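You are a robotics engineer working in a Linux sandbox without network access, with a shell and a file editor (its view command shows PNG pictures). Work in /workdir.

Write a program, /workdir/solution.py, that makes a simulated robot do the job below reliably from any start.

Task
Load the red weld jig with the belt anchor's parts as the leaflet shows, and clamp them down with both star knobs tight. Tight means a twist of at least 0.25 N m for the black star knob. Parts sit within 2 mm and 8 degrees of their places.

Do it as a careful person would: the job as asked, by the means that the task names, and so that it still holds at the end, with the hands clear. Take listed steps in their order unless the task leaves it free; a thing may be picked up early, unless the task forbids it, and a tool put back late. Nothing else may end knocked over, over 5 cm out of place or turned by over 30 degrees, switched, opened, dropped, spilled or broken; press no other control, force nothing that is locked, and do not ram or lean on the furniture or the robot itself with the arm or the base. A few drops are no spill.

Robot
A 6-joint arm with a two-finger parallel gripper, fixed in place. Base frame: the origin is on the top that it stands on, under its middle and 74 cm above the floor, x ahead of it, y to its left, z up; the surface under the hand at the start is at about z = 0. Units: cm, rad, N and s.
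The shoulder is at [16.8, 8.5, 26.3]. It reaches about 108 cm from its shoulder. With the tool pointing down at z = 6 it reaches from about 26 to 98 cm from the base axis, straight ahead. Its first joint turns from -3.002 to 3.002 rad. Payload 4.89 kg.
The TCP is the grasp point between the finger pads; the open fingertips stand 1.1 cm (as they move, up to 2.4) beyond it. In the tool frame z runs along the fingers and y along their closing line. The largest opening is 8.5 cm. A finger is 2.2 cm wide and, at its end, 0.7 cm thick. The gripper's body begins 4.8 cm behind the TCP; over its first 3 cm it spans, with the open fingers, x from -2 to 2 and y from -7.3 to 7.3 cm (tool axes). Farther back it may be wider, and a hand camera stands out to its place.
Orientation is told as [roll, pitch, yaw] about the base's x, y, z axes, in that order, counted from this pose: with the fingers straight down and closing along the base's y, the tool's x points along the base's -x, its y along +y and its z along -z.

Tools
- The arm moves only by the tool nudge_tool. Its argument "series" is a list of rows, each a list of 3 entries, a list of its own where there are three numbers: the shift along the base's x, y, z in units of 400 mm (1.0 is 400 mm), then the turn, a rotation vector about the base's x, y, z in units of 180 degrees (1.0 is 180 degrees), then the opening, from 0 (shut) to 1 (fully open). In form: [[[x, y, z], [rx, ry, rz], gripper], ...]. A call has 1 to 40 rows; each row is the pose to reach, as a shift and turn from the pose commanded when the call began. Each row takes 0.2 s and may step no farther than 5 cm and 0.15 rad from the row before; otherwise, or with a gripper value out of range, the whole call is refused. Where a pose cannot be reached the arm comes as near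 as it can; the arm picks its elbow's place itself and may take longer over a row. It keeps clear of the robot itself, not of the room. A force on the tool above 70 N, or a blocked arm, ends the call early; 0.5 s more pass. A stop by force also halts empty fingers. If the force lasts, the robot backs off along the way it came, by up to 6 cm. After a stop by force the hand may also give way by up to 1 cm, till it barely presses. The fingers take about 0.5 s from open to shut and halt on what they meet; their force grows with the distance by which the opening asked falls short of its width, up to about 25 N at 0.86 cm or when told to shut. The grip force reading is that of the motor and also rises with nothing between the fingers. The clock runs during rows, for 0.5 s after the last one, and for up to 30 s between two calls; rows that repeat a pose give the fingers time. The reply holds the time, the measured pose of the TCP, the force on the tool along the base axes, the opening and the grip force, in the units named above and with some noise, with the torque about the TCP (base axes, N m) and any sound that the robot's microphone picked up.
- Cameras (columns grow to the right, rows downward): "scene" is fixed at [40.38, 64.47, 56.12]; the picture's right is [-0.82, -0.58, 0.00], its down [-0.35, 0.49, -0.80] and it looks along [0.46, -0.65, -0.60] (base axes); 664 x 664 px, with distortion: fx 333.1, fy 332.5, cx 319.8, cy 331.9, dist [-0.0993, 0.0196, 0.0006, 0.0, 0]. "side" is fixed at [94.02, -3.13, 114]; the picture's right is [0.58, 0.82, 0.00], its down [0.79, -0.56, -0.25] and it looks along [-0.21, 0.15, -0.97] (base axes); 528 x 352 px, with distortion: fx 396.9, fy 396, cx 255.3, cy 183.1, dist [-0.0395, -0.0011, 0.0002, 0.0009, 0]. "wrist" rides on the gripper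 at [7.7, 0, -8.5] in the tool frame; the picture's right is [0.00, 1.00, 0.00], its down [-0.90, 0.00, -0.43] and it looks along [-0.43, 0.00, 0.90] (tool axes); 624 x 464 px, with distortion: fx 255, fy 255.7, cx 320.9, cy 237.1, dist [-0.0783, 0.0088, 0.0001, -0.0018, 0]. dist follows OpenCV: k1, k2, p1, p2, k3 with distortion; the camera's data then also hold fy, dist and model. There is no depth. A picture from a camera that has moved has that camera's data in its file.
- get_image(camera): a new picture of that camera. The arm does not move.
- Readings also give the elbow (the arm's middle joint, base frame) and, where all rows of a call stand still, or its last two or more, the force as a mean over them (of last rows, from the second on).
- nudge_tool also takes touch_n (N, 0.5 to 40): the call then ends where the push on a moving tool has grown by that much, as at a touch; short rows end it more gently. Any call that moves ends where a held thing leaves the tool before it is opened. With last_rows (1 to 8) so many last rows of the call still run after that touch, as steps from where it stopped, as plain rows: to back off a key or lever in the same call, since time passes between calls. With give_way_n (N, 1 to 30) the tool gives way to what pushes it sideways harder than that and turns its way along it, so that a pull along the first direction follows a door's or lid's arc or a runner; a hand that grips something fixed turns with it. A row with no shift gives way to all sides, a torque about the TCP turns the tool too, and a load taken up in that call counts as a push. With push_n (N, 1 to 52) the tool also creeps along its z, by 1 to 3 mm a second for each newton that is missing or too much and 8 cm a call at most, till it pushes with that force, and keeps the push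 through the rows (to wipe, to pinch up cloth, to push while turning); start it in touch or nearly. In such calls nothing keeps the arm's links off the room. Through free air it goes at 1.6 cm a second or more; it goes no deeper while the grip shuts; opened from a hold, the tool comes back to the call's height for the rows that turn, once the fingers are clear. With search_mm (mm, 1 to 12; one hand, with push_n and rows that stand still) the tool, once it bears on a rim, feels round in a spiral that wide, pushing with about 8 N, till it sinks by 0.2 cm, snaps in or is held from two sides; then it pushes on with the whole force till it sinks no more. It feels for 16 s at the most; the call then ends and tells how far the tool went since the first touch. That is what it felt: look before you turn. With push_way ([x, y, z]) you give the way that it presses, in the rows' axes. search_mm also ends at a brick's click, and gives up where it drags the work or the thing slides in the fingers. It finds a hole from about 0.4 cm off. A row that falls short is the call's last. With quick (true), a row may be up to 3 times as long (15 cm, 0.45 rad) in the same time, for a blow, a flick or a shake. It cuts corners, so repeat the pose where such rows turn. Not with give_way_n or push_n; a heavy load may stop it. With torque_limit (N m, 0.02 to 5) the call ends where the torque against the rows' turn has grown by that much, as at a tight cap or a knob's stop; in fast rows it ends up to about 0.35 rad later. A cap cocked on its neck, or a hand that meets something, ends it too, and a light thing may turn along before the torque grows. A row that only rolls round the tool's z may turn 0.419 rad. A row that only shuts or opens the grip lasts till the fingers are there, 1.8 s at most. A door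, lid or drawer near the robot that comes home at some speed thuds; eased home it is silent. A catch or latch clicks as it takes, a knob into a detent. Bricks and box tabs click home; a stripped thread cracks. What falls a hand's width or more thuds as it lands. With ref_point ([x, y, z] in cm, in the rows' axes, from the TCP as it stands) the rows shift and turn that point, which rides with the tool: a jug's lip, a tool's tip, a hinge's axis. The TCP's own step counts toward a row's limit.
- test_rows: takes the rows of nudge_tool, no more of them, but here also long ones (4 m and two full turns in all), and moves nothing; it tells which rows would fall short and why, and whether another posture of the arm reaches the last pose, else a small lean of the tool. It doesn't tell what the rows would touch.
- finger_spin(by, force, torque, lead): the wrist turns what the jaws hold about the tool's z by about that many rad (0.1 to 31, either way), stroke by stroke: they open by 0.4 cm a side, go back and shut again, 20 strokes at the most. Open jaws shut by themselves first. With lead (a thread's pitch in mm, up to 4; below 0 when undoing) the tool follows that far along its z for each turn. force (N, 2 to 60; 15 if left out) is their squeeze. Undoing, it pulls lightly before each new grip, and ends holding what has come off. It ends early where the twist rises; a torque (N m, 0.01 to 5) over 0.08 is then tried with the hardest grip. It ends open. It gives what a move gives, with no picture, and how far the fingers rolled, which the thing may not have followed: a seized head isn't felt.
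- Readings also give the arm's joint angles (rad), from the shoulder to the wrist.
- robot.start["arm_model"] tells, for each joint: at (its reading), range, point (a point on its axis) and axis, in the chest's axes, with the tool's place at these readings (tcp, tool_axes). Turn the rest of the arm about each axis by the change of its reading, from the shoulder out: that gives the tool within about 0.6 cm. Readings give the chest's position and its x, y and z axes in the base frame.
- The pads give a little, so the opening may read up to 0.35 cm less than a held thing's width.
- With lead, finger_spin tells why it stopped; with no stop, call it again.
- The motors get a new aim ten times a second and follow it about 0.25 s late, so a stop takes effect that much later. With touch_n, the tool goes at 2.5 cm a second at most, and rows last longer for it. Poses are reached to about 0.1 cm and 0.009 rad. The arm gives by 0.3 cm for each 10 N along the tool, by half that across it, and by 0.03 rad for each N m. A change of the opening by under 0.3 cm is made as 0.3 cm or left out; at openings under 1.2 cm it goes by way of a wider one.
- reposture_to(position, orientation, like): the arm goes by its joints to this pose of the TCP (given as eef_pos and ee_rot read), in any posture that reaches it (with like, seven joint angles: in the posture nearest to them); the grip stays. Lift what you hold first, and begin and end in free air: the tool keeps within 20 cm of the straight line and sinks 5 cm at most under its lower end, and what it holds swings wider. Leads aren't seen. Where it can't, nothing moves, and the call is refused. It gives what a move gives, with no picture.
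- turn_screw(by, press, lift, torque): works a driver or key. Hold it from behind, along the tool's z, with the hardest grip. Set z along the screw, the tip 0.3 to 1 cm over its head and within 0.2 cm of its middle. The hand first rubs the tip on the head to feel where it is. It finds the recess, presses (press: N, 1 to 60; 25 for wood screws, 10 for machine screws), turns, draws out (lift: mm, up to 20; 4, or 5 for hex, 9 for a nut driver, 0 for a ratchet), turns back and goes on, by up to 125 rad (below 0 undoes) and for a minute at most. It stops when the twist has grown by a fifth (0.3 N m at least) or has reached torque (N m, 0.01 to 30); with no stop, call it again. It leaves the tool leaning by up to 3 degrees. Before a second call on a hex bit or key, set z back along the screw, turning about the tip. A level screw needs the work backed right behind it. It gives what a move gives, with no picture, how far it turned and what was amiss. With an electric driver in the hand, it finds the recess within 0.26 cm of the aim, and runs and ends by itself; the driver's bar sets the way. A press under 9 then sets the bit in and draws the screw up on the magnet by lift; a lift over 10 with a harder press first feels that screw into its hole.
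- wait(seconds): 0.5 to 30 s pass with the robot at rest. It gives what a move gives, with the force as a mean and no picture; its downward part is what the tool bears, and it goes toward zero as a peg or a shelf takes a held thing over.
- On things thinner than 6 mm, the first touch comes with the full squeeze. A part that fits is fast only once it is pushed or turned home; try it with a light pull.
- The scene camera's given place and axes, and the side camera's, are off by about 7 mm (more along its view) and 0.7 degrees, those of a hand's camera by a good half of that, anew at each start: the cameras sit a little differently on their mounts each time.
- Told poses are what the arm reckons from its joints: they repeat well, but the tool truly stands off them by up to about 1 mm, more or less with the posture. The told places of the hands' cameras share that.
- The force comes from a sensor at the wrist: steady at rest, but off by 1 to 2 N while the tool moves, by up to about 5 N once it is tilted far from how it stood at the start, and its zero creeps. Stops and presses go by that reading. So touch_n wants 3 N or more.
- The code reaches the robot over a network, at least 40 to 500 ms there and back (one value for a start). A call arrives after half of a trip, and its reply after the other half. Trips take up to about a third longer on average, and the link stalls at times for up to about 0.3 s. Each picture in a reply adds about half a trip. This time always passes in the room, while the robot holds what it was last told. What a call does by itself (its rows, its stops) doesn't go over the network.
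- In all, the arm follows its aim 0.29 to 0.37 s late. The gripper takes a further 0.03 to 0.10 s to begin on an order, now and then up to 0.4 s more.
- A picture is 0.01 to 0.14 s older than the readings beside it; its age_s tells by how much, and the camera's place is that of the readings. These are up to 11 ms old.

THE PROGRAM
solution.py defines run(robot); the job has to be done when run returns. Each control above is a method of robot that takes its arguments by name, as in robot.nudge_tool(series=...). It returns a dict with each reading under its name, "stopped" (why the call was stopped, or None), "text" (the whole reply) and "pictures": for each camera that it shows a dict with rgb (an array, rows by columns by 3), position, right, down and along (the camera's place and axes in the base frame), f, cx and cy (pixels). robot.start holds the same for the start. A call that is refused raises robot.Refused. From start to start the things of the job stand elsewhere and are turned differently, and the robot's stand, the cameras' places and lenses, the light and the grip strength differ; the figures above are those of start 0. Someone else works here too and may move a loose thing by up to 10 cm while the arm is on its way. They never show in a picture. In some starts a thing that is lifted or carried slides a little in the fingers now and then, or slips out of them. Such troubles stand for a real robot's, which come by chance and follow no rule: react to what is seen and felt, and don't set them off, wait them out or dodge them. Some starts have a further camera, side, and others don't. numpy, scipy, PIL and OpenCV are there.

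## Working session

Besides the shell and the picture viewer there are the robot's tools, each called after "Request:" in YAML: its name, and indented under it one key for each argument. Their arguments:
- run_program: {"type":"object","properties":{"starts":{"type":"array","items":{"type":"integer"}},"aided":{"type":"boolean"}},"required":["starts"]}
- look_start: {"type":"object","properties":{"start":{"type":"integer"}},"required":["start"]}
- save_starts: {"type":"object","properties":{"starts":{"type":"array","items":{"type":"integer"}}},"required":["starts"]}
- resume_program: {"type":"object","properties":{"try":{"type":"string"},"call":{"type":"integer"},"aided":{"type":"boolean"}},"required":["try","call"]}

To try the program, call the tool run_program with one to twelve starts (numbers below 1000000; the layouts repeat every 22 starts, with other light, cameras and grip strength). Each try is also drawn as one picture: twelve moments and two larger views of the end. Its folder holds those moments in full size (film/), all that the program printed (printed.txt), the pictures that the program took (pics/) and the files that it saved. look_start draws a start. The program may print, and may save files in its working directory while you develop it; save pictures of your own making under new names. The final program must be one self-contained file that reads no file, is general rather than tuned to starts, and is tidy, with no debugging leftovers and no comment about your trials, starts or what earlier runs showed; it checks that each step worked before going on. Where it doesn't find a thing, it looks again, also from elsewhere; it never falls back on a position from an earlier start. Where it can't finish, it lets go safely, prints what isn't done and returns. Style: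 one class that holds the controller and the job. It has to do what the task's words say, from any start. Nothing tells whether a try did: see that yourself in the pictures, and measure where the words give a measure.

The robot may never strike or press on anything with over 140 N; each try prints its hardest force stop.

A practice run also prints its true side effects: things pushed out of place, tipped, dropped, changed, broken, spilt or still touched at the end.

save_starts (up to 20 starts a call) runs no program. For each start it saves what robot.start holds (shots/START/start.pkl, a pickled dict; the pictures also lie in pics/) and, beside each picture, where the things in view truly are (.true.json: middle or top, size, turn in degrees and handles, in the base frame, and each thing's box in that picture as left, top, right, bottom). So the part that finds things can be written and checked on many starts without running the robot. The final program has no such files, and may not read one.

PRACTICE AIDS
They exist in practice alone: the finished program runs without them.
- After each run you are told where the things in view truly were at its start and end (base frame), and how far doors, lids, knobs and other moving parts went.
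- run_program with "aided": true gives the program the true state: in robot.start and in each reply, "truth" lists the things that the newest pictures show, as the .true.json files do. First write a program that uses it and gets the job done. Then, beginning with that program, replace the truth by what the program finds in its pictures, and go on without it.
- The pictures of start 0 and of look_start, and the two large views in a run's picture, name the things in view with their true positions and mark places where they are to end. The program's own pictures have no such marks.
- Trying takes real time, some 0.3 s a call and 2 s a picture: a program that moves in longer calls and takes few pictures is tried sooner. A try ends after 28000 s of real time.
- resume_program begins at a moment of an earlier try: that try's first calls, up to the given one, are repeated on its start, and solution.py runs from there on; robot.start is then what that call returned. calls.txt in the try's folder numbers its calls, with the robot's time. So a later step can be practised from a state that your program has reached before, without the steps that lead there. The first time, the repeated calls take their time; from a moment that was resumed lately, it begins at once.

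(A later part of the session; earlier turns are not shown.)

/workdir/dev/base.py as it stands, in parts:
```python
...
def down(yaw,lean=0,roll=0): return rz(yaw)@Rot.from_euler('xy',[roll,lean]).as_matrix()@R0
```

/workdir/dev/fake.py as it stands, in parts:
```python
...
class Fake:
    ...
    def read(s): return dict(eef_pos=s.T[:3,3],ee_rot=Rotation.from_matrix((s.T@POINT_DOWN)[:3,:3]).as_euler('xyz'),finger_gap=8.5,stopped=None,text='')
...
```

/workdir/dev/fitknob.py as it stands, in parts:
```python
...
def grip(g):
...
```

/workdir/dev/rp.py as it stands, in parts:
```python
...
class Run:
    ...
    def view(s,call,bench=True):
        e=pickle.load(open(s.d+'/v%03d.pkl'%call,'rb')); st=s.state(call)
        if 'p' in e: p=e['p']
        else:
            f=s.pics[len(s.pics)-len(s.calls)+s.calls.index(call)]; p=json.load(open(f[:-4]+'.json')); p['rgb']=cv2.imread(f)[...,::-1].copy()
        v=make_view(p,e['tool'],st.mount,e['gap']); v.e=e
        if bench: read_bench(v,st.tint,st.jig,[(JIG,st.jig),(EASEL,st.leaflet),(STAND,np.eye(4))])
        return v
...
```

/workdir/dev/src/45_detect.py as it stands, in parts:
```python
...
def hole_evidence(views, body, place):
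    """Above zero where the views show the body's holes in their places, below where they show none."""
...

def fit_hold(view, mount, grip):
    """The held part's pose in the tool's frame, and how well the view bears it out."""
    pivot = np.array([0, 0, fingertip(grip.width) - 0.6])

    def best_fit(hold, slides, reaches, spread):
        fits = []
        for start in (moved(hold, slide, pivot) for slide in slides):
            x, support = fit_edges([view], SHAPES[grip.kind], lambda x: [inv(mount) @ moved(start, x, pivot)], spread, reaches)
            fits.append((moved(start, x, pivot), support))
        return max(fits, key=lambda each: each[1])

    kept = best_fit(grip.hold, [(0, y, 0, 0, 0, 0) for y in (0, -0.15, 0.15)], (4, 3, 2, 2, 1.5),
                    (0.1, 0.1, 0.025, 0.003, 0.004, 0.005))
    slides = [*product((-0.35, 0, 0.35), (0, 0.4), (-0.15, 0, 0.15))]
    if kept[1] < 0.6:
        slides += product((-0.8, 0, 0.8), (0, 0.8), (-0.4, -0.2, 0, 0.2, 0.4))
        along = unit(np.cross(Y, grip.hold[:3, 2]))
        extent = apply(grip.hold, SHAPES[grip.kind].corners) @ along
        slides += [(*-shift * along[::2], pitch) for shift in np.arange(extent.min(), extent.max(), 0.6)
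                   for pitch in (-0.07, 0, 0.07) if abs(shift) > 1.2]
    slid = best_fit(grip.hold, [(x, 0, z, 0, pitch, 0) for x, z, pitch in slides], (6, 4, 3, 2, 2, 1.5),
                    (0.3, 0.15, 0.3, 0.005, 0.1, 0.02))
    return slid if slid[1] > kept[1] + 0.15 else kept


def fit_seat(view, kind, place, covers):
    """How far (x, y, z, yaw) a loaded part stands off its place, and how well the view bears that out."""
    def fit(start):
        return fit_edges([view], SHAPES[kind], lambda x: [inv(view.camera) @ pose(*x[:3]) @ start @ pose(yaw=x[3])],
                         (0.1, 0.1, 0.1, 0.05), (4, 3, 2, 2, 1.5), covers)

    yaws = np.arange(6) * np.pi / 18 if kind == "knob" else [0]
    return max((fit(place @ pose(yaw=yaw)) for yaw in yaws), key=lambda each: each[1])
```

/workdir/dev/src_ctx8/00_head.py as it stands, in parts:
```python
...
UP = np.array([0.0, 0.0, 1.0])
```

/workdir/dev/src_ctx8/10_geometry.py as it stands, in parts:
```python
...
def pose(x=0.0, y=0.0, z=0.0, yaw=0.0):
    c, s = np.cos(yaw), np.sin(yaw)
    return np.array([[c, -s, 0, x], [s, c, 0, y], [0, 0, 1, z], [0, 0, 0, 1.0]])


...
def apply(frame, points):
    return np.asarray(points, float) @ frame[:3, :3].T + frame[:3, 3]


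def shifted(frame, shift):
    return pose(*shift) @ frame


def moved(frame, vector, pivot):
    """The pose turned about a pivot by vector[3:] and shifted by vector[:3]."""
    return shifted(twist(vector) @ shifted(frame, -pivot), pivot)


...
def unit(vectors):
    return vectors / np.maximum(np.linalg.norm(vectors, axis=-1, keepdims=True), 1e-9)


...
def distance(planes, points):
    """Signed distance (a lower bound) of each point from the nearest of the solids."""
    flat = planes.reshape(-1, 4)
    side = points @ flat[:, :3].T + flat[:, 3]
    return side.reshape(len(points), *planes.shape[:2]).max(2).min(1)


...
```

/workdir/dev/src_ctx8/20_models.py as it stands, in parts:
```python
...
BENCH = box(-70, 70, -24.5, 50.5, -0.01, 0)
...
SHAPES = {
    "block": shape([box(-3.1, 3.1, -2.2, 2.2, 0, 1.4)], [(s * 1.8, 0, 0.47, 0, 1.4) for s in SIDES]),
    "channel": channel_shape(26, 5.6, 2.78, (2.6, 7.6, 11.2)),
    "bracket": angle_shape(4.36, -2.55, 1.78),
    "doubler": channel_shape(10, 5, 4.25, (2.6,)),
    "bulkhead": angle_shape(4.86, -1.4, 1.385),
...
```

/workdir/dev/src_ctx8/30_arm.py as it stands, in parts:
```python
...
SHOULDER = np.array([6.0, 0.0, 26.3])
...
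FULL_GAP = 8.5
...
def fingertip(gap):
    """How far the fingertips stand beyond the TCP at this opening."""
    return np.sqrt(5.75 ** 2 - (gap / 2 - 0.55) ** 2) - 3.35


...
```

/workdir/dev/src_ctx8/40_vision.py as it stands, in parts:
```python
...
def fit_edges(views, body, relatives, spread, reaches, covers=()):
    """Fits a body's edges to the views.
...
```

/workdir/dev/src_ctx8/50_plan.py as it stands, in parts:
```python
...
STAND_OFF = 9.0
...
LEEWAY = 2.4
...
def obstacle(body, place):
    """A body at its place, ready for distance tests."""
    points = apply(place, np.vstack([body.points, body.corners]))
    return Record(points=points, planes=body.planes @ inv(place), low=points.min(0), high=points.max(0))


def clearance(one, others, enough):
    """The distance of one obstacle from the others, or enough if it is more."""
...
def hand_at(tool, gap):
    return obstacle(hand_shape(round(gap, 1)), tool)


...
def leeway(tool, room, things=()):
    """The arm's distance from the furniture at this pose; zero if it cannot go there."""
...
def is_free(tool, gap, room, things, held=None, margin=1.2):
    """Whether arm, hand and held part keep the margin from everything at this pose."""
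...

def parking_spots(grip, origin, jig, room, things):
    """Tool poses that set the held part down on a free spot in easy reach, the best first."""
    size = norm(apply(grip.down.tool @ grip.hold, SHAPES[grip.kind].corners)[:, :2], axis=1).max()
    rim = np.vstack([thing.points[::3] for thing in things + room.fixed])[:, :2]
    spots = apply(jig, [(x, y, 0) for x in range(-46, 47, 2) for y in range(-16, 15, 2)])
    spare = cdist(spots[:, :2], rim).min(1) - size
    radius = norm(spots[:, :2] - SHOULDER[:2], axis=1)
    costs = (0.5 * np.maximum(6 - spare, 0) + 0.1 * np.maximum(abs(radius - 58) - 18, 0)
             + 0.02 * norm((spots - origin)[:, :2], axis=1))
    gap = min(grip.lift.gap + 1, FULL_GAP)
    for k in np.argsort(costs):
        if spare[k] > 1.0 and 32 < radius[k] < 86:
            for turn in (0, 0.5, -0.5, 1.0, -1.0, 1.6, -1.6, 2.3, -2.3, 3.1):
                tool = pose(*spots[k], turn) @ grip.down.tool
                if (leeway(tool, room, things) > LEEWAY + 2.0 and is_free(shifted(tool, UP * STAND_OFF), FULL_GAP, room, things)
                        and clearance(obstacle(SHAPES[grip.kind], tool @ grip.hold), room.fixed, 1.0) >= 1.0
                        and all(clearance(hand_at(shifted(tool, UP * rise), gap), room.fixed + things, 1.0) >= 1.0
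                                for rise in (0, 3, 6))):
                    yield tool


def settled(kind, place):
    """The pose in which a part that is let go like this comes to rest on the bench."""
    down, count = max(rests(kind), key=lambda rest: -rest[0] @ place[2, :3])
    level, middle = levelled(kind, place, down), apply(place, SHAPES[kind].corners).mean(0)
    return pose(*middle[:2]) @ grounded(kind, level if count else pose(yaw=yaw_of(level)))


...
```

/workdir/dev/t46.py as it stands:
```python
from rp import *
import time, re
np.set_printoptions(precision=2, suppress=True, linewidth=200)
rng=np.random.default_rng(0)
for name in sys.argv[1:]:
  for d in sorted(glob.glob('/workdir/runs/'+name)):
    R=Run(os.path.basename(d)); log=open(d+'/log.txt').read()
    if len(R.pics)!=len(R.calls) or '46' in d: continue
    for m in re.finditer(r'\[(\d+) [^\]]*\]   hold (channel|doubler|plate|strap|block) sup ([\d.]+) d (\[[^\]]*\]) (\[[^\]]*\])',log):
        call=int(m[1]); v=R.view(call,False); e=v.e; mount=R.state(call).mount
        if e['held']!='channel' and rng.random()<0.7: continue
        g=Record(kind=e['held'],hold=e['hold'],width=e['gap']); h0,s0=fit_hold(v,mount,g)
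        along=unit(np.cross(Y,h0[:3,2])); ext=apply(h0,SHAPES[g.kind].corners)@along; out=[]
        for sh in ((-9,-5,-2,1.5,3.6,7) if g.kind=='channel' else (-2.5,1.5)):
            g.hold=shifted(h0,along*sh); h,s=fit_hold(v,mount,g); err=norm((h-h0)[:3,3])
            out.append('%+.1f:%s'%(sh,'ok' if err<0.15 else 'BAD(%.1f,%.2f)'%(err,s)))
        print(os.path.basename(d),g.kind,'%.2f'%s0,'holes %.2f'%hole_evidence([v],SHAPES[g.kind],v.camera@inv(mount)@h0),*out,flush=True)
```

```bash
cd /workdir/dev; cat src/00_head.py src/20_models.py src/90_debug.py build.sh
```

```text
"""Loads the red weld jig with the belt anchor's parts and clamps them down with the star knobs."""
from contextlib import suppress
from functools import lru_cache
from itertools import compress, islice, product
from types import SimpleNamespace as Record

import cv2
import numpy as np
from numpy.linalg import inv, norm
from scipy.spatial.distance import cdist
from scipy.spatial.transform import Rotation

UP = np.array([0.0, 0.0, 1.0])
# ----------------------------------------------------------------------------------------------
# The jig, the parts and the leaflet's plan (the jig's x runs along the channel, y to the back)
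# ----------------------------------------------------------------------------------------------

SHEET = 0.25
BORE = 0.5
SIDES = (-1, 1)


def pin(x, y, z0, z1, radius=0.45):
    return [rod(x, y, radius, z0, z1 - 0.65), rod(x, y, radius, z1 - 0.65, z1, 0.16)]


def jig_shape():
    solids = [box(-15, 15, -10, 8.8, 0, 1.6), box(-4.4, 4.4, -2, 2, 1.6, 3),
              box(-4.8, 4.8, -9.1, -6.9, 1.6, 1.63)]
    for s in SIDES:
        solids += [box(s * 5.2, s * 8.8, 3.2, 7, 1.6, 3), box(s * 8.3, s * 10.5, -9.1, -7.1, 1.6, 5.8),
                   *pin(s * 2.6, 0, 3, 9), *pin(s * 7.6, 0, 1.6, 4.7), *pin(s * 11.2, 0, 1.6, 5.05),
                   *pin(s * 7, 5.4, 3, 5.05), rod(s * 9.4, -5.5, 0.39, 1.6, 8.15),
                   rod(s * 9.4, -8, 0.28, 5.8, 7.2),
                   rod(s * 13.6, -8.6, 0.61, 1.6, 1.75), rod(s * 13.6, 7.4, 0.61, 1.6, 1.75)]
    return shape(solids, step=0.5)


def channel_shape(length, width, height, holes):
    x, y = length / 2, width / 2
    walls = [box(-x, x, s * y, s * (y - SHEET), SHEET, height) for s in SIDES]
    return shape([box(-x, x, -y, y, 0, SHEET), *walls],
                 [(s * at, 0, BORE, 0, SHEET) for at in holes for s in SIDES])


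def angle_shape(width, back, front):
    x = width / 2
    return shape([box(-x, x, back, front, 0, SHEET), box(-x, x, back, back + SHEET, SHEET, 4.04)],
                 [(0, 0, BORE, 0, SHEET)])


def knob_shape():
    lobe = [(0, 0, 0), (1.26, -0.73, 0), (2.03, -0.19, 0), (2.03, 0.19, 0), (1.26, 0.73, 0)]
    lobes = [prism(apply(pose(yaw=k * np.pi / 3), lobe)[:, :2], 1.3, 2.5) for k in range(6)]
    return shape([rod(0, 0, 0.9, 0, 1.3), *lobes])


JIG = jig_shape()
BENCH = box(-70, 70, -24.5, 50.5, -0.01, 0)
LEAFLET = shape([bar([(0, 0.25), (15.15, 26.5), (15.4, 26.35), (0.25, 0.1)], -21, 21)], step=1)
EASEL = shape([bar([(-0.2, 0), (15.1, 26.5), (15.5, 26.5), (19.3, 0)], -21, 21)], step=1)
TOP_EDGE = pose(0, 15.27, 26.42) @ tilt(-np.pi / 6)
STAND = shape([box(-21, 15.1, -21.5, 13, 6.8, 10.3), rod(0, 0, 14, 0, 6.8), rod(6, 0, 7.7, 10.3, 34)], step=1)
SHAPES = {
    "block": shape([box(-3.1, 3.1, -2.2, 2.2, 0, 1.4)], [(s * 1.8, 0, 0.47, 0, 1.4) for s in SIDES]),
    "channel": channel_shape(26, 5.6, 2.78, (2.6, 7.6, 11.2)),
    "bracket": angle_shape(4.36, -2.55, 1.78),
    "doubler": channel_shape(10, 5, 4.25, (2.6,)),
    "bulkhead": angle_shape(4.86, -1.4, 1.385),
    "tube": shape([rod(0, 0, 1, 0, 4)], [(0, 0, 0.46, 0, 4)]),
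    "nut": shape([box(-0.93, 0.93, -0.93, 0.93, 0, 0.9)], [(0, 0, 0.47, 0, 0.9)], step=0.2),
    "plate": channel_shape(10, 5, 1.45, (2.6,)),
    "strap": shape([bar([(-3.5, 0), (3.6, 0), (3.6, 0.55), (1.7, 1.38), (-3.5, 1.38)], -1.1, 1.1)],
                   [(0, 0, 0.43, 0, 1.38), (0, -2.5, 0.32, 0, 1.38)]),
    "knob": knob_shape(),
}
TUBE_TOP = shape([rod(0, 0, 1, 3.9, 4)])
COLOURS = {"block": "copper", "bracket": "yellow", "strap": "yellow", "channel": "steel",
           "doubler": "steel", "plate": "steel", "tube": "steel", "bulkhead": "black", "nut": "black",
           "knob": "black"}
REPEATS = {"block": 2, "channel": 2, "doubler": 2, "plate": 2, "nut": 4, "knob": 6, "tube": 24,
           "bracket": 1, "bulkhead": 1, "strap": 1}
PEGBOARD = shape([box(-100, 100, 50.7, 56, 0, 53)], step=2.5)
POLE = shape([rod(-14, -14.5, 8, 10.3, 120, sides=8)], step=3)

# The leaflet's steps in their order: each part with its place in the jig.
PLAN = [
    *[("block", pose(s * 9.4, 0, 1.6)) for s in SIDES],
    ("channel", pose(0, 0, 3)),
    *[("bracket", pose(s * 7, 5.4, 3)) for s in SIDES],
    ("doubler", pose(0, 0, 3.25)),
    *[("bulkhead", pose(s * 7.6, 0, 3.25, -s * np.pi / 2)) for s in SIDES],
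    *[("tube", pose(s * 2.6, 0, 3.5)) for s in SIDES],
    *[("nut", pose(s * x, y, 3.25)) for x, y in ((11.2, 0), (7, 5.4)) for s in SIDES],
    ("plate", pose(0, 0, 7.5)),
    *[("strap", pose(s * 9.4, -5.5, 5.8)) for s in SIDES],
    *[("knob", pose(s * 9.4, -5.5, 7.2)) for s in SIDES],
]
# Heights in the jig at which a part on its way down meets a pin's tip or an edge.
ENTRIES = {"block": (5.05, 4.7), "channel": (9, 5.05), "bracket": (5.8, 5.05), "doubler": (9, 5.8),
           "bulkhead": (5.8, 4.7), "tube": (9,), "nut": (5.05,), "plate": (9,), "strap": (8.15, 7.2),
           "knob": (8.15,)}


def pinch(line, middle, width, depths=(2.2,), slides=(), skew=0.0, cost=0.0):
    """Two faces to hold a part by: their normal, the point between them and their distance.

    depths (below the part's top) and slides (along the faces) tell where the pads may go; skew is
    how far askew the fingers may close and still turn the part square to them.
    """
    return Record(line=np.array(line, float), middle=np.array(middle, float), width=width, depths=depths,
                  slides=(0, *slides), skew=skew, cost=cost)


def heading(yaw):
    return np.array([np.cos(yaw), np.sin(yaw), 0])


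def channel_pinches(width, height, depths, slides):
    walls = [pinch(Y, (0, s * (width - SHEET) / 2, height / 2), SHEET, (min(height - 0.5, 2.2),), slides, 1.0, 1.0)
             for s in SIDES]
    return [pinch(Y, (0, 0, height / 2), width, depths, slides, 0.6), *walls, pinch(Z, (0, 0, height / 2), height)]


def angle_pinches(width, back, front, depths):
    return [pinch(Y, (0, back + SHEET / 2, 2), SHEET, depths, (1.3,), 1.0),
            pinch(Z, (0, (back + front) / 2, SHEET / 2), SHEET, skew=1.0),
            pinch(X, (0, back + 0.3, 0.3), width, (1.5, 3.0), cost=3.0)]


X, Y, Z = np.eye(3)
PINCHES = {
    "block": [pinch(Y, (0, 0, 0.7), 4.4, (1.15,), (1, 2), 0.6), pinch(X, (0, 0, 0.7), 6.2, (1.15,), (1,), 0.6, 0.2),
              pinch(Z, (0, 0, 0.7), 1.4, skew=1.0)],
    "channel": channel_pinches(5.6, 2.78, (2.0, 1.0), ()),
    "bracket": angle_pinches(4.4, -2.55, 1.8, (1.0, 2.2)),
    "doubler": channel_pinches(5.0, 4.25, (1.4, 2.5), (2, 3.6)),
    "bulkhead": angle_pinches(4.9, -1.4, 1.4, (2.0, 1.2)),
    "tube": [pinch(heading(k * np.pi / 12), (0, 0, 2), 2.0, (1.9,)) for k in range(12)],
    "nut": [pinch(line, (0, 0, 0.45), 1.86, (0.7,), (0.5,), 0.8) for line in (X, Y)],
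    "plate": channel_pinches(5.0, 1.45, (1.15,), (2, 3.6)),
    "strap": [pinch(X, (0, -0.4, 0.7), 2.2, (1.1,), (1.2, 2.2), 1.0), pinch(Y, (0, 0.05, 0.5), 7.1, (1.2,), (), 0.2, 1.5),
              pinch(Z, (0, -0.8, 0.69), 1.38, skew=1.0)],
    "knob": [*[pinch(heading((k + 0.5) * np.pi / 3), (0, 0, 1.9), 3.7, (1.5,), (), 0.6) for k in range(3)],
             *[pinch(heading(k * np.pi / 3), (0, 0, 1.9), 4.06, (1.5,), cost=4.0) for k in range(3)]],
}
# How a toppled part can lie: its own direction that points down, and the turns it takes to right it.
TOPPLES = {
    "block": [(X, 1), (Y, 1)],
    "tube": [(X, 1)],
    "nut": [(X, 1)],
    "strap": [(X, 1), (-X, 1), (-Y, 1), (Z, 2)],
    "bracket": [(X, 1), (-X, 1), (-Y, 2), (unit(3.75 * Y + 4.1 * Z), 3)],
    "bulkhead": [(X, 1), (-X, 1), (-Y, 2), (unit(3.75 * Y + 2.55 * Z), 3)],
    "knob": [(unit(1.3 * Y - 0.95 * Z), 1), (Y, 1), (Z, 2)],
    **{kind: [(X, 1), (Y, 2), (Z, 2)] for kind in ("channel", "doubler", "plate")},
}
REVERSIBLE = ("block", "tube", "nut")


def grounded(kind, place):
    """The part's pose, turned as given, with its middle over the origin and its lowest point at z = 0."""
    corners = apply(place, SHAPES[kind].corners)
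    return shifted(place, -np.array([*(corners.min(0) + corners.max(0))[:2] / 2, corners[:, 2].min()]))


def lying(kind, down):
    """The pose in which the part rests with this direction of its own pointing down."""
    axis = np.cross(down, -UP) if abs(down[2]) < 0.99 else X
    return grounded(kind, twist([0, 0, 0, *unit(axis) * np.arccos(-down[2])]))


@lru_cache(maxsize=None)
def rests(kind):
    """Every way the part can lie, as (its direction that points down, turns from upright)."""
    yaws = np.arange(REPEATS[kind]) * 2 * np.pi / REPEATS[kind]
    return [(-Z, 0), *[(Z, 0)] * (kind in REVERSIBLE),
            *[(apply(pose(yaw=yaw), down), count) for down, count in TOPPLES[kind] for yaw in yaws]]


def turns_to_right(kind, place):
    return max(rests(kind), key=lambda rest: -rest[0] @ place[2, :3])[1]


def levelled(kind, place, down):
    """The part's pose on the bench after the least turn that makes this direction of its own point down."""
    axis = np.cross(place[:3, :3] @ down, -UP)
    return grounded(kind, twist([0, 0, 0, *unit(axis) * np.arcsin(min(norm(axis), 1))]) @ place)


def is_perched(kind, place):
    """Whether the part lies on something other than the bare bench."""
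    level = max(-down @ place[2, :3] for down, _ in rests(kind))
    return level < 0.99 or apply(place, SHAPES[kind].corners)[:, 2].min() > 0.6


import sys, pickle, time, traceback, copy
np.set_printoptions(precision=2, suppress=True, linewidth=200)
LOG = open('log.txt', 'w'); T0 = time.time(); CALLS = [0]; NV = [0]; LEANT = []; ME = []; TRUTH = []; SETBACKS = []; DROPS = {}
def log(*a):
    print('[%d t%.0f r%.0f]' % (CALLS[0], ME[0].reading.get('t', 0) if ME else 0, time.time() - T0), *a, file=LOG, flush=True)
def six(T): return '%s %s' % (T[:3, 3].round(2), (rotation_vector(T) * 57.3).round(1))
class Spy:
    def __init__(s, r): s.r = r; s.start = r.start; s.Refused = r.Refused
    def __getattr__(s, n):
        def f(**k):
            CALLS[0] += 1; o = getattr(s.r, n)(**k)
            if o.get('truth'): TRUTH[:] = o['truth']
            if 'leant' in o['text'] and not LEANT: LEANT.append(1); log('  ! LEANT', o['text'].replace('\n', ' '))
            if n != 'get_image' and (o['stopped'] or n != 'nudge_tool' or 'reach' in o['text'] or 'sound' in o['text'].lower() or 'heard' in o['text']):
                log('  !', n, ' '.join(l for l in o['text'].split('\n') if not l.startswith(('joint', 'elbow', 'chest', 't:', 'ee_rot'))).replace('the force on the tool changed by as much as was asked; the commanded pose now lies on the row\'s line, as far along as the tool got', 'TOUCH').replace('; the commanded pose is now the measured one', '')[:600])
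            elif n == 'nudge_tool' and 'touch_n' in k: log('  guarded end F', o['ft_force'], 'gap', o['finger_gap'])
            return o
        return f
def wrapf(name, show):
    f = globals()[name]
    def g(*a, **k):
        o = f(*a, **k); show(o, *a, **k); return o
    globals()[name] = g
def overlay(view, items, name):
    im = np.clip(view.tones * 150, 0, 255).astype(np.uint8); im = cv2.resize(im, None, fx=2, fy=2, interpolation=cv2.INTER_CUBIC)
    for body, rel, col in items:
        for q in project(view, apply(rel, body.points[visible_edges(view, body, rel)[0]])): cv2.circle(im, tuple(np.rint(q * 2 + .5).astype(int)), 1, col, -1)
    cv2.imwrite('o%03d_%s.jpg' % (NV[0], name), im[..., ::-1])
def s_hold(o, view, mount, grip):
    log('  hold', grip.kind, 'sup %.2f' % o[1], 'd', (o[0] - grip.hold)[:3, 3], (rotation_vector(o[0] @ inv(grip.hold)) * 57.3).round(1), 'gap', view.gap)
    overlay(view, [(SHAPES[grip.kind], inv(mount) @ o[0], (255, 0, 0))], 'hold')
wrapf('fit_hold', s_hold)
def s_seat(o, view, kind, place, covers):
    x, sup = o; log('  seat', kind, x[:3], 'yaw %.1f sup %.2f' % (57.3 * x[3], sup))
    overlay(view, [(SHAPES[kind], inv(view.camera) @ pose(*x[:3]) @ place @ pose(yaw=x[3]), (255, 0, 0))], 'seat')
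wrapf('fit_seat', s_seat)
wrapf('find_parts', lambda o, views, wanted, known, toppled: log('  find', wanted if len(wanted) < 6 else len(wanted), '->', [(p.kind, p.place[:2, 3].round(1).tolist(), round(float(p.merit), 2), *([] if p.place[2, 2] > .9 else ['DOWN', (-p.place[2, :3]).round(1).tolist()])) for p in o]))
def s_ex(o, views, taken, kind, place):
    if traceback.extract_stack()[-3].name not in ('find_parts', '<listcomp>'):
        log('  seen', kind, o and ('%.2f' % o.merit, (o.place - place)[:2, 3], round(57.3 * yaw_of(o.place @ inv(place)), 1)))
        if o: overlay(views[0], [(SHAPES[kind], inv(views[0].camera) @ o.place, (255, 0, 0))], 'seen')
wrapf('examine', s_ex)
def s_fallen(o, views, kind, spot, covers):
    J = inv(ME[0].jig); c = SHAPES[kind].corners; mid = apply(J @ o[0], (c.max(0) + c.min(0)) / 2)
    log('  fallen', kind, 'views', len(views), 'merit %.2f' % o[1], 'mid', mid, 'down', -o[0][2, :3], 'perched', is_perched(kind, o[0]), 'truth', [apply(J, t['centre']) for t in TRUTH if 'centre' in t and norm((apply(J, t['centre']) - mid)[:2]) < 3])
    for i, v in enumerate(views): overlay(v, [(SHAPES[kind], inv(v.camera) @ o[0], (255, 0, 0))], 'fall%d' % i)
wrapf('find_fallen', s_fallen)
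class Debug(JigLoader):
    def state(s): return {k: v for k, v in s.__dict__.items() if k not in ('robot', 'reading')}
    def look(s):
        if s.held and len(s.loaded) in DROPS:
            s.follow(straight(s.tool, shifted(s.tool, s.jig[:3, :3] @ DROPS.pop(len(s.loaded))), 0.5))
            held, s.held = s.held, None; s.set_gap(min(held.width + 1, FULL_GAP)); s.follow([s.tool] * 3); s.set_gap(0.0); s.held = held; s.lose()
        v = JigLoader.look(s); NV[0] = CALLS[0]
        pickle.dump(dict(tool=v.tool, mount=s.mount, gap=v.gap, hold=s.held and s.held.hold, held=s.held and s.held.kind, loose=[(p.kind, p.place) for p in s.loose], loaded=[(p.kind, p.place) for p in s.loaded]), open('v%03d.pkl' % NV[0], 'wb')); return v
    def persist(s, step, *a):
        if step == s.load:
            n = len(s.loaded); pickle.dump(s.state(), open('st%02d_c%d.pkl' % (n, CALLS[0]), 'wb'))
            if n == 0: pickle.dump(dict(jig=s.jig, leaflet=s.leaflet, parts=[(p.kind, p.place) for p in s.loose]), open('world.pkl', 'wb'))
            log('LOAD', n, a[0])
        def logged(*a):
            try: return step(*a)
            except Exception as e:
                log(' SETBACK' if isinstance(e, Setback) else ' TROUBLE', repr(e))
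                SETBACKS.append(len(s.loaded))
                if SETBACKS.count(len(s.loaded)) > 8 or CALLS[0] > 800: raise SystemExit('debug abort')
                if isinstance(e, Setback): pickle.dump(s.state(), open('st%02d_c%d.pkl' % (len(s.loaded), CALLS[0]), 'wb'))
                raise
        return JigLoader.persist(s, logged, *a)
    def survey(s):
        if not RESUME: JigLoader.survey(s)
    def pick(s, part, grip):
        T = part.place @ inv(grip.hold)
        log(' pick', part.kind, part.place[:2, 3], 'lean %.0f w %.1f skew %.1f gap %.1f cost %.1f lee %.1f' % (57.3 * np.arccos(min(1, -T[2, 2])), grip.width, grip.skew, grip.lift.gap, grip.cost, leeway(T, s.room)), 'direct' if grip.direct else 'park')
        o = JigLoader.pick(s, part, grip); log(' picked gap', s.reading['finger_gap'], 'F', s.reading['ft_force']); return o
    def follow(s, path, aim=None, **guard):
        ok = JigLoader.follow(s, path, aim, **guard)
        if not ok and not s.reading['stopped']: log('  ! SHORT by', (s.tool - path[-1])[:3, 3], 'F', s.reading['ft_force'], s.reading['text'].replace('\n', ' ')[-200:])
        return ok
    def set_gap(s, gap):
        if s.gap == 0 and sys._getframe(1).f_code.co_name == 'pick': log('  reopen from gap', s.reading['finger_gap']); s.robot.get_image(camera='wrist')
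        return JigLoader.set_gap(s, gap)
    def sight_jig(s, view):
        j = JigLoader.sight_jig(s, view); log('  jig', six(inv(s.jig) @ j)); return j
    def lose(s):
        log(' SLIP', s.held.kind, 'in jig', (inv(s.jig) @ s.tool)[:3, 3]); return JigLoader.lose(s)
    def catch_thread(s, path, w):
        c = CALLS[0]; o = JigLoader.catch_thread(s, path, w); log('  lower', o, 'calls', (CALLS[0] - c) // 4, 'left %.2f' % ((s.tool - path[-1])[2, 3] - .12), 'aside', inv(s.jig)[:2, :3] @ (s.tool - path[-1])[:3, 3]); return o
    def lower(s, path, w):
        c = CALLS[0]; o = JigLoader.lower(s, path, w); log('  lower', o, 'calls', CALLS[0] - c, 'left %.2f' % ((s.tool - path[-1])[2, 3] - .12), 'aside', inv(s.jig)[:2, :3] @ (s.tool - path[-1])[:3, 3]); return o
    def sight_leaflet(s):
        a = s.leaflet; JigLoader.sight_leaflet(s); log('  leaflet in jig', six(inv(s.jig) @ s.leaflet), 'vs expected', six(inv(a) @ s.leaflet))
    def park(s, target=None):
        log(' park'); return JigLoader.park(s, target)
    def let_go(s, gap):
        if s.held: log('  let go at', six(inv(s.jig) @ s.tool @ s.held.hold), 'F', s.reading['ft_force'], 'gap %.1f' % gap)
        return JigLoader.let_go(s, gap)
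def run(robot):
    spy = Spy(robot)
    if RESUME and 'wrist' not in robot.start.get('pictures', {}): spy.start = dict(robot.start, pictures=robot.get_image(camera='wrist')['pictures'])
    j = Debug(spy); ME.append(j)
    try:
        if RESUME:
            j.__dict__.update(pickle.load(open(RESUME, 'rb'))); j.room = make_room(j.jig, j.leaflet); CALLS[0] = int(RESUME.split('_c')[-1][:-4])
            full = list(PLAN); n = len(j.loaded)
            class Rest(list):
                def __iter__(s): return iter(full if sys._getframe(1).f_code.co_name != 'work' else full[n:])
            globals()['PLAN'] = Rest(full)
        j.work()
    except BaseException:
        log(traceback.format_exc()); print(traceback.format_exc().strip().split('\n')[-1])
    log('END')
#!/bin/bash
# build.sh [resume pickle]
cd /workdir/dev
(for f in src/[0-6]*.py; do cat $f; echo; echo; done; echo "RESUME = '$1'"; cat src/90_debug.py) > ../solution.py
python3 -m py_compile ../solution.py
```

```bash
cd /workdir/dev; python3 - <<'E'
p='src/45_detect.py'; s=open(p).read()
a=s.index('def fit_hold'); b=s.index('def fit_seat')
s=s[:a]+'''def fit_hold(view, mount, grip):
    """The held part's pose in the tool's frame, and how well the view bears it out."""
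    body, pivot = SHAPES[grip.kind], np.array([0, 0, fingertip(grip.width) - 0.6])

    def best_fit(slides, reaches, spread):
        fits = []
        for start in (moved(grip.hold, slide, pivot) for slide in slides):
            x, support = fit_edges([view], body, lambda x: [inv(mount) @ moved(start, x, pivot)], spread, reaches)
            hold = moved(start, x, pivot)
            holes = hole_evidence([view], body, view.tool @ hold) if grip.kind == "channel" else 0
            fits.append(Record(hold=hold, support=support, holes=holes, rank=support + 0.5 * holes))
        return max(fits, key=lambda fit: fit.rank)

    kept = best_fit([(0, y, 0, 0, 0, 0) for y in (0, -0.15, 0.15)], (4, 3, 2, 2, 1.5),
                    (0.1, 0.1, 0.025, 0.003, 0.004, 0.005))
    slides = [*product((-0.35, 0, 0.35), (0, 0.4), (-0.15, 0, 0.15))]
    if kept.support < 0.6 or (grip.kind == "channel" and kept.holes < 0.2):
        slides += product((-0.8, 0, 0.8), (0, 0.8), (-0.4, -0.2, 0, 0.2, 0.4))
        along = unit(np.cross(Y, grip.hold[:3, 2]))
        extent = apply(grip.hold, body.corners) @ along
        slides += [(*-shift * along[::2], pitch) for shift in np.arange(extent.min(), extent.max(), 0.6)
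                   for pitch in (-0.07, 0, 0.07) if abs(shift) > 0.9]
    slid = best_fit([(x, 0, z, 0, pitch, 0) for x, z, pitch in slides], (6, 4, 3, 2, 2, 1.5),
                    (0.3, 0.15, 0.3, 0.005, 0.1, 0.02))
    best = slid if slid.rank > kept.rank + 0.15 else kept
    return best.hold, best.support


'''+s[b:]
open(p,'w').write(s)
E
cat rp.py; ./build.sh; export OMP_NUM_THREADS=1 OPENBLAS_NUM_THREADS=1; (time python3 t46.py '036_start4*' > a.txt 2>&1 &  python3 t46.py '036_start5*' > b.txt 2>&1; wait); cat a.txt b.txt
```

```text
from ds import *
import json,os
from mont import mont
class U(pickle.Unpickler):
    def find_class(s,m,n): return super().find_class(m,n)
class Run:
    def __init__(s,name):
        s.d=glob.glob(f'/workdir/runs/{name}')[0]; s.calls=[int(os.path.basename(f)[1:-4]) for f in sorted(glob.glob(s.d+'/v[0-9]*.pkl'))]
        s.pics=sorted(f for f in glob.glob(s.d+'/pics/*_wrist.png') if '/000_' not in f)
        s.states={int(f.split('_c')[-1][:-4]):f for f in glob.glob(s.d+'/st*.pkl')}
    def state(s,call): return Record(**pickle.load(open(s.states[max([c for c in s.states if c<=call] or [min(s.states)])],'rb')))
    def view(s,call,bench=True):
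        e=pickle.load(open(s.d+'/v%03d.pkl'%call,'rb')); st=s.state(call)
        if 'p' in e: p=e['p']
        else:
            f=s.pics[len(s.pics)-len(s.calls)+s.calls.index(call)]; p=json.load(open(f[:-4]+'.json')); p['rgb']=cv2.imread(f)[...,::-1].copy()
        v=make_view(p,e['tool'],st.mount,e['gap']); v.e=e
        if bench: read_bench(v,st.tint,st.jig,[(JIG,st.jig),(EASEL,st.leaflet),(STAND,np.eye(4))])
        return v
def over(v,items,centre=None,half=70,scale=3):
    im=cv2.resize(np.clip(v.tones*150,0,255).astype(np.uint8),None,fx=scale,fy=scale,interpolation=cv2.INTER_CUBIC)
    for k,pl in items:
        rel=inv(v.camera)@pl; b=SHAPES[k] if isinstance(k,str) else k
        for q in project(v,apply(rel,b.points[visible_edges(v,b,rel)[0]])): cv2.circle(im,tuple(np.rint((q+.5)*scale-.5).astype(int)),1,(255,0,0),-1)
    if centre is None: return im
    c=(pixels(v,np.array(centre,float))*scale).astype(int); h=half*scale; im=cv2.copyMakeBorder(im,h,h,h,h,0); c=np.clip(c,0,np.array(im.shape[1::-1])-2*h)
    return im[c[1]:c[1]+2*h,c[0]:c[0]+2*h]
def show(ims,cols=4,scale=1): mont(ims,cols,'/workdir/v/a.png',scale,gamma=1)
def desc(p): return '%s %s yaw %.0f down %s m%.2f'%(p.kind,p.place[:2,3].round(1),57.3*yaw_of(p.place),(-p.place[2,:3]).round(1),p.merit)
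036_start43 channel 0.71 holes 0.33 -9.0:ok -5.0:ok -2.0:ok +1.5:ok +3.6:ok +7.0:ok
036_start43 strap 0.82 holes 0.41 -2.5:ok +1.5:BAD(0.2,0.93)
036_start43 strap 0.93 holes 0.45 -2.5:ok +1.5:ok
036_start45 block 0.66 holes 0.17 -2.5:ok +1.5:ok
036_start45 channel 0.71 holes 0.38 -9.0:ok -5.0:ok -2.0:ok +1.5:ok +3.6:ok +7.0:ok
036_start45 plate 0.73 holes 0.42 -2.5:ok +1.5:ok
036_start45 strap 0.93 holes 0.41 -2.5:ok +1.5:ok
036_start45 strap 0.84 holes 0.35 -2.5:ok +1.5:ok
036_start47 block 0.80 holes 0.22 -2.5:ok +1.5:ok
036_start47 channel 0.71 holes 0.32 -9.0:ok -5.0:ok -2.0:ok +1.5:ok +3.6:ok +7.0:ok
036_start47 plate 0.80 holes 0.26 -2.5:ok +1.5:ok
036_start48 channel 0.76 holes 0.33 -9.0:ok -5.0:ok -2.0:ok +1.5:ok +3.6:ok +7.0:ok
036_start49 block 0.80 holes 0.33 -2.5:ok +1.5:ok
036_start49 block 0.88 holes 0.42 -2.5:ok +1.5:ok
036_start49 channel 0.64 holes 0.34 -9.0:ok -5.0:ok -2.0:ok +1.5:ok +3.6:ok +7.0:ok
036_start50 channel 0.67 holes 0.37 -9.0:ok -5.0:ok -2.0:ok +1.5:ok +3.6:ok +7.0:ok
036_start50 strap 0.92 holes 0.41 -2.5:ok +1.5:ok
036_start50 strap 0.90 holes 0.41 -2.5:ok +1.5:ok
036_start51 block 0.68 holes 0.04 -2.5:ok +1.5:ok
036_start51 channel 0.68 holes 0.35 -9.0:ok -5.0:ok -2.0:ok +1.5:ok +3.6:ok +7.0:ok
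036_start51 plate 0.83 holes 0.38 -2.5:ok +1.5:ok
036_start51 strap 0.88 holes 0.39 -2.5:ok +1.5:ok
036_start53 block 0.81 holes 0.23 -2.5:ok +1.5:ok
036_start53 channel 0.66 holes 0.38 -9.0:ok -5.0:ok -2.0:ok +1.5:ok +3.6:ok +7.0:ok
036_start53 doubler 0.75 holes 0.40 -2.5:ok +1.5:ok
036_start53 strap 0.89 holes 0.36 -2.5:ok +1.5:ok
036_start57 channel 0.63 holes 0.26 -9.0:ok -5.0:ok -2.0:ok +1.5:ok +3.6:ok +7.0:ok
real	1m39.607s
user	1m35.372s
sys	0m0.158s
```

```bash
cd /workdir/dev; python3 - <<'E'
p='src/50_plan.py'; s=open(p).read()
a=s.index('def parking_spots'); b=s.index('def settled')
s=s[:a]+'''def parking_spots(grip, origin, jig, room, things):
    """Tool poses that set the held part down on a free spot in easy reach, the best first."""
    body, near = SHAPES[grip.kind], room.fixed + things
    corners = apply(grip.down.tool @ grip.hold, body.corners) * [1, 1, 0]
    middle = (corners.min(0) + corners.max(0)) / 2
    size = norm(corners - middle, axis=1).max()
    spots = apply(jig, [(x, y, 0) for x in range(-46, 47, 2) for y in range(-16, 15, 2)])
    spare = cdist(spots[:, :2], np.vstack([thing.points[::3, :2] for thing in near])).min(1)
    radius = norm(spots[:, :2] - SHOULDER[:2], axis=1)
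    costs = (0.5 * np.maximum(6 + size - spare, 0) + 0.1 * np.maximum(abs(radius - 58) - 18, 0)
             + 0.02 * norm((spots - origin)[:, :2], axis=1))
    gap = min(grip.lift.gap + 1, FULL_GAP)
    for k in np.argsort(costs):
        if spare[k] > min(size, 3.5) + 1.0 and 32 < radius[k] < 86:
            for turn in (0, 0.5, -0.5, 1.0, -1.0, 1.6, -1.6, 2.3, -2.3, 3.1):
                tool = pose(*spots[k], turn) @ shifted(grip.down.tool, -middle)
                part = obstacle(body, tool @ grip.hold)
                if (distance(BENCH.planes[None], apply(inv(jig), part.points * [1, 1, 0])).max() < 0.1
                        and clearance(part, near, 1.0) >= 1.0 and leeway(tool, room, things) > LEEWAY + 2.0
                        and is_free(shifted(tool, UP * STAND_OFF), FULL_GAP, room, things)
                        and all(clearance(hand_at(shifted(tool, UP * rise), gap), near, 1.0) >= 1.0 for rise in (0, 3, 6))):
                    yield tool


'''+s[b:]
open(p,'w').write(s)
E
cat src/10_geometry.py; cat plan2.py
```

```text
# ----------------------------------------------------------------------------------------------
# Poses and solids (cm, rad; a pose is a 4 x 4 matrix)
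# ----------------------------------------------------------------------------------------------

def pose(x=0.0, y=0.0, z=0.0, yaw=0.0):
    c, s = np.cos(yaw), np.sin(yaw)
    return np.array([[c, -s, 0, x], [s, c, 0, y], [0, 0, 1, z], [0, 0, 0, 1.0]])


def twist(vector):
    """The pose with shift vector[:3] and rotation vector vector[3:]."""
    frame = np.eye(4)
    frame[:3, :3] = cv2.Rodrigues(np.array(vector[3:], float))[0]
    frame[:3, 3] = vector[:3]
    return frame


def tilt(about_x=0.0, about_y=0.0):
    return twist([0, 0, 0, about_x, 0, 0]) @ twist([0, 0, 0, 0, about_y, 0])


def rotation_vector(frame):
    return Rotation.from_matrix(frame[:3, :3]).as_rotvec()


def apply(frame, points):
    return np.asarray(points, float) @ frame[:3, :3].T + frame[:3, 3]


def shifted(frame, shift):
    return pose(*shift) @ frame


def moved(frame, vector, pivot):
    """The pose turned about a pivot by vector[3:] and shifted by vector[:3]."""
    return shifted(twist(vector) @ shifted(frame, -pivot), pivot)


def yaw_of(frame):
    return np.arctan2(frame[1, 0], frame[0, 0])


def separation(one, other):
    """How far two poses are apart, a tenth of a radian counting as a centimetre."""
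    return norm((one - other)[:3, 3]) + 7.1 * norm((one - other)[:3, :3])


def unit(vectors):
    return vectors / np.maximum(np.linalg.norm(vectors, axis=-1, keepdims=True), 1e-9)


def loft(first, second):
    """The convex solid between two like polygons: its corners, faces and edges."""
    n = len(first)
    corners = np.array([*first, *second], float)
    faces = [[i, (i + 1) % n, (i + 1) % n + n, i + n] for i in range(n)]
    faces += [list(range(n)), list(range(n, 2 * n))]
    planes = []
    for face in faces:
        ring = corners[face]
        normal = unit(np.cross(ring, np.roll(ring, -1, 0)).sum(0))
        normal *= np.sign(normal @ (ring.mean(0) - corners.mean(0)))
        planes.append([*normal, -normal @ ring.mean(0)])
    edges = []
    for i in range(n):
        j = (i + 1) % n
        edges += [(i, j, i, n), (i + n, j + n, i, n + 1), (j, j + n, i, j)]
    return Record(corners=corners, faces=faces, planes=np.array(planes), edges=edges)


def prism(outline, z0, z1):
    return loft([(x, y, z0) for x, y in outline], [(x, y, z1) for x, y in outline])


def bar(profile, x0, x1):
    return loft([(x0, y, z) for y, z in profile], [(x1, y, z) for y, z in profile])


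def box(x0, x1, y0, y1, z0, z1):
    return prism([(x0, y0), (x1, y0), (x1, y1), (x0, y1)], z0, z1)


def rod(x, y, radius, z0, z1, top_radius=None, sides=16):
    angles = np.arange(sides) * 2 * np.pi / sides
    return loft(*[[(x + r * np.cos(a), y + r * np.sin(a), z) for a in angles]
                  for r, z in ((radius, z0), (top_radius or radius, z1))])


def stack_planes(solids):
    """The solids' planes as one array; short lists are filled up by repeating."""
    most = max(len(solid.planes) for solid in solids)
    return np.array([np.resize(solid.planes, (most, 4)) for solid in solids])


def distance(planes, points):
    """Signed distance (a lower bound) of each point from the nearest of the solids."""
    flat = planes.reshape(-1, 4)
    side = points @ flat[:, :3].T + flat[:, 3]
    return side.reshape(len(points), *planes.shape[:2]).max(2).min(1)


def hidden(planes, points, eye):
    """Which of the points one of the solids hides from the eye."""
    flat = planes.reshape(-1, 4).astype(np.float32)
    size = (len(points), *planes.shape[:2])
    start = (points.astype(np.float32) @ flat[:, :3].T + flat[:, 3]).reshape(size)
    end = (flat[:, :3] @ eye + flat[:, 3]).astype(np.float32).reshape(size[1:])
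    with np.errstate(divide="ignore", invalid="ignore"):
        crossing = start / (start - end)
    enter = np.where(start > 0, np.where(end > 0, 2, crossing), 0).max(2)
    leave = np.where((start <= 0) & (end > 0), crossing, 1).min(2)
    return (enter < leave).any(1)


def shape(solids, holes=(), step=0.3):
    """A rigid body of solids with upright holes (x, y, radius, z0, z1), sampled along its edges."""
    planes = stack_planes(solids)
    rows = []
    for solid in solids:
        for i, j, left, right in solid.edges:
            a, b = solid.corners[i], solid.corners[j]
            count = int(np.linalg.norm(b - a) / step + 0.63)
            rows += [(a + (b - a) * (k + 0.5) / count, unit(b - a), solid.planes[left, :3],
                      solid.planes[right, :3]) for k in range(count)]
    points, _, one, two = np.array(rows).transpose(1, 0, 2)
    bend = (one * two).sum(1, keepdims=True)
    over_one, over_two = unit(one * bend - two), unit(two * bend - one)
    buried = [distance(planes, points + 0.02 * way) < 0
              for way in (one + over_one, two + over_two, one + two)]
    seam = np.where(buried[2], buried[0] & buried[1], buried[0] | buried[1])
    rows = [row for row, drop in zip(rows, seam) if not drop]
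    lifts = [unit(row[2] + row[3]) for row in rows]
    concave = (buried[2] & ~seam)[~seam]
    for k in np.nonzero(concave)[0]:
        point, tangent, one, two = rows[k]
        if distance(planes, (point + 0.02 * (one - two))[None])[0] < 0:
            one, two = two, one
        rows[k], lifts[k] = (point, tangent, one, one + 1e-3 * two), unit(one - two)
    sharp = [c or row[2] @ row[3] < 0.9 for row, c in zip(rows, concave)]
    edge_count = len(rows)
    for x, y, radius, z0, z1 in holes:
        for angle in np.arange(14) * np.pi / 7:
            out = np.array([np.cos(angle), np.sin(angle), 0])
            for z, up in ((z1, UP), (z0, -UP)):
                rows.append((np.array([x, y, z]) + radius * out, np.cross(UP, out), up, -out))
                lifts.append(up)
                sharp.append(True)
    points, tangents, one, two = np.array(rows).transpose(1, 0, 2)
    return Record(solids=solids, holes=holes, planes=planes, points=points, tangents=tangents,
                  one=one, two=two, lifted=points + 0.03 * np.array(lifts), sharp=np.array(sharp),
                  rims=np.arange(len(rows)) >= edge_count, corners=np.vstack([solid.corners for solid in solids]))
import pickle,glob,sys,time,numpy as np
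exec(''.join(open(f).read()+'\n\n' for f in sorted(glob.glob('/workdir/dev/src/[0-6]*.py'))))
np.set_printoptions(precision=1,suppress=True,linewidth=200)
class Rob:
    class Refused(Exception): pass
class Dry(JigLoader):
    def __init__(s,w):
        s.robot=Rob; s.T=w['jig']@pose(0,-8,35); s.T=pose(*s.T[:3,3])@POINT_DOWN; s.gap=FULL_GAP; s.jig=w['jig']; s.leaflet=w['leaflet']; s.leaflet_home=s.held=None
        s.room=make_room(s.jig,s.leaflet); s.loose=[Record(kind=k,place=p) for k,p in w['parts']]; s.loaded=[]; s.lost=[]; s.jig_views=[]; s.out=[]
        s.mount=np.eye(4); s.mount[:3]=np.array([[0,1,0],[-.9,0,-.43],[-.43,0,.9],[7.7,0,-8.5]]).T; s.reading=dict(finger_gap=1)
    @property
    def tool(s): return s.T
    def follow(s,path,aim=None,**k): s.T=path[-1]; return True
    def look(s): return Record(tool=s.T)
    def survey(s): pass
    def sight_leaflet(s): pass
    def search(s,*a): pass
    def carry_leaflet(s,path):
        a=s.leaflet; JigLoader.carry_leaflet(s,path); s.out.append('LEAFLET by %s yaw %.1f'%(inv(s.jig)[:2,:3]@(s.leaflet-a)[:3,3],yaw_of(inv(a)@s.leaflet)))
    def pick(s,part,g):
        s.travel(shifted(part.place@inv(g.hold),g.lift.way*STAND_OFF),max(g.lift.gap,3.0))
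        if g.cost>3.5 or not g.direct: s.out.append('%s r%.0f c%.1f lean%.0f w%.1f%s'%(part.kind,norm(part.place[:2,3]-SHOULDER[:2]),g.cost,np.degrees(np.arccos(min(1,-(part.place@inv(g.hold))[2,2]))),g.width,'' if g.direct else ' PARK%.1f'%g.skew))
        s.held=g; s.loose=[o for o in s.loose if o is not part]; g.hold,g.skew=g.squared,0.0
    def let_go(s,gap):
        s.last=s.held; s.at=s.T@s.held.hold; JigLoader.let_go(s,gap)
    def park(s,target=None):
        JigLoader.park(s,target); s.lost.clear(); s.loose.append(Record(kind=s.last.kind,place=settled(s.last.kind,s.at)))
    def insert(s,target):
        e=way_in(s.held,s.jig@target,s.room,s.things())
        if e is None: return None
        k=s.held.kind; local=inv(s.jig)@e.place; s.travel(shifted(e.place,UP*(HOVER-local[2,3]))@inv(s.held.hold)); s.T=e.place@inv(s.held.hold); s.let_go(e.gap); return Record(kind=k,place=e.place)
    def check_seat(s,p): s.loaded.append(p); return True
    def has_fallen_home(s,*a): return False
    def persist(s,step,*a):
        def f(*a):
            try: return step(*a)
            except Setback as e:
                if 'does not go in' not in str(e): s.out.append('<%s>'%e)
                raise
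        return JigLoader.persist(s,f,*a)
def simulate(w):
    d=Dry(w); d.work(); return d.out
if __name__=='__main__':
  for a in sys.argv[1:]:
    t=time.time(); w=pickle.load(open(f'worlds/{a}.pkl' if a.isdigit() else a,'rb')); o=simulate(w); print(a,'%.0fs'%(time.time()-t),'; '.join(o),flush=True)
```

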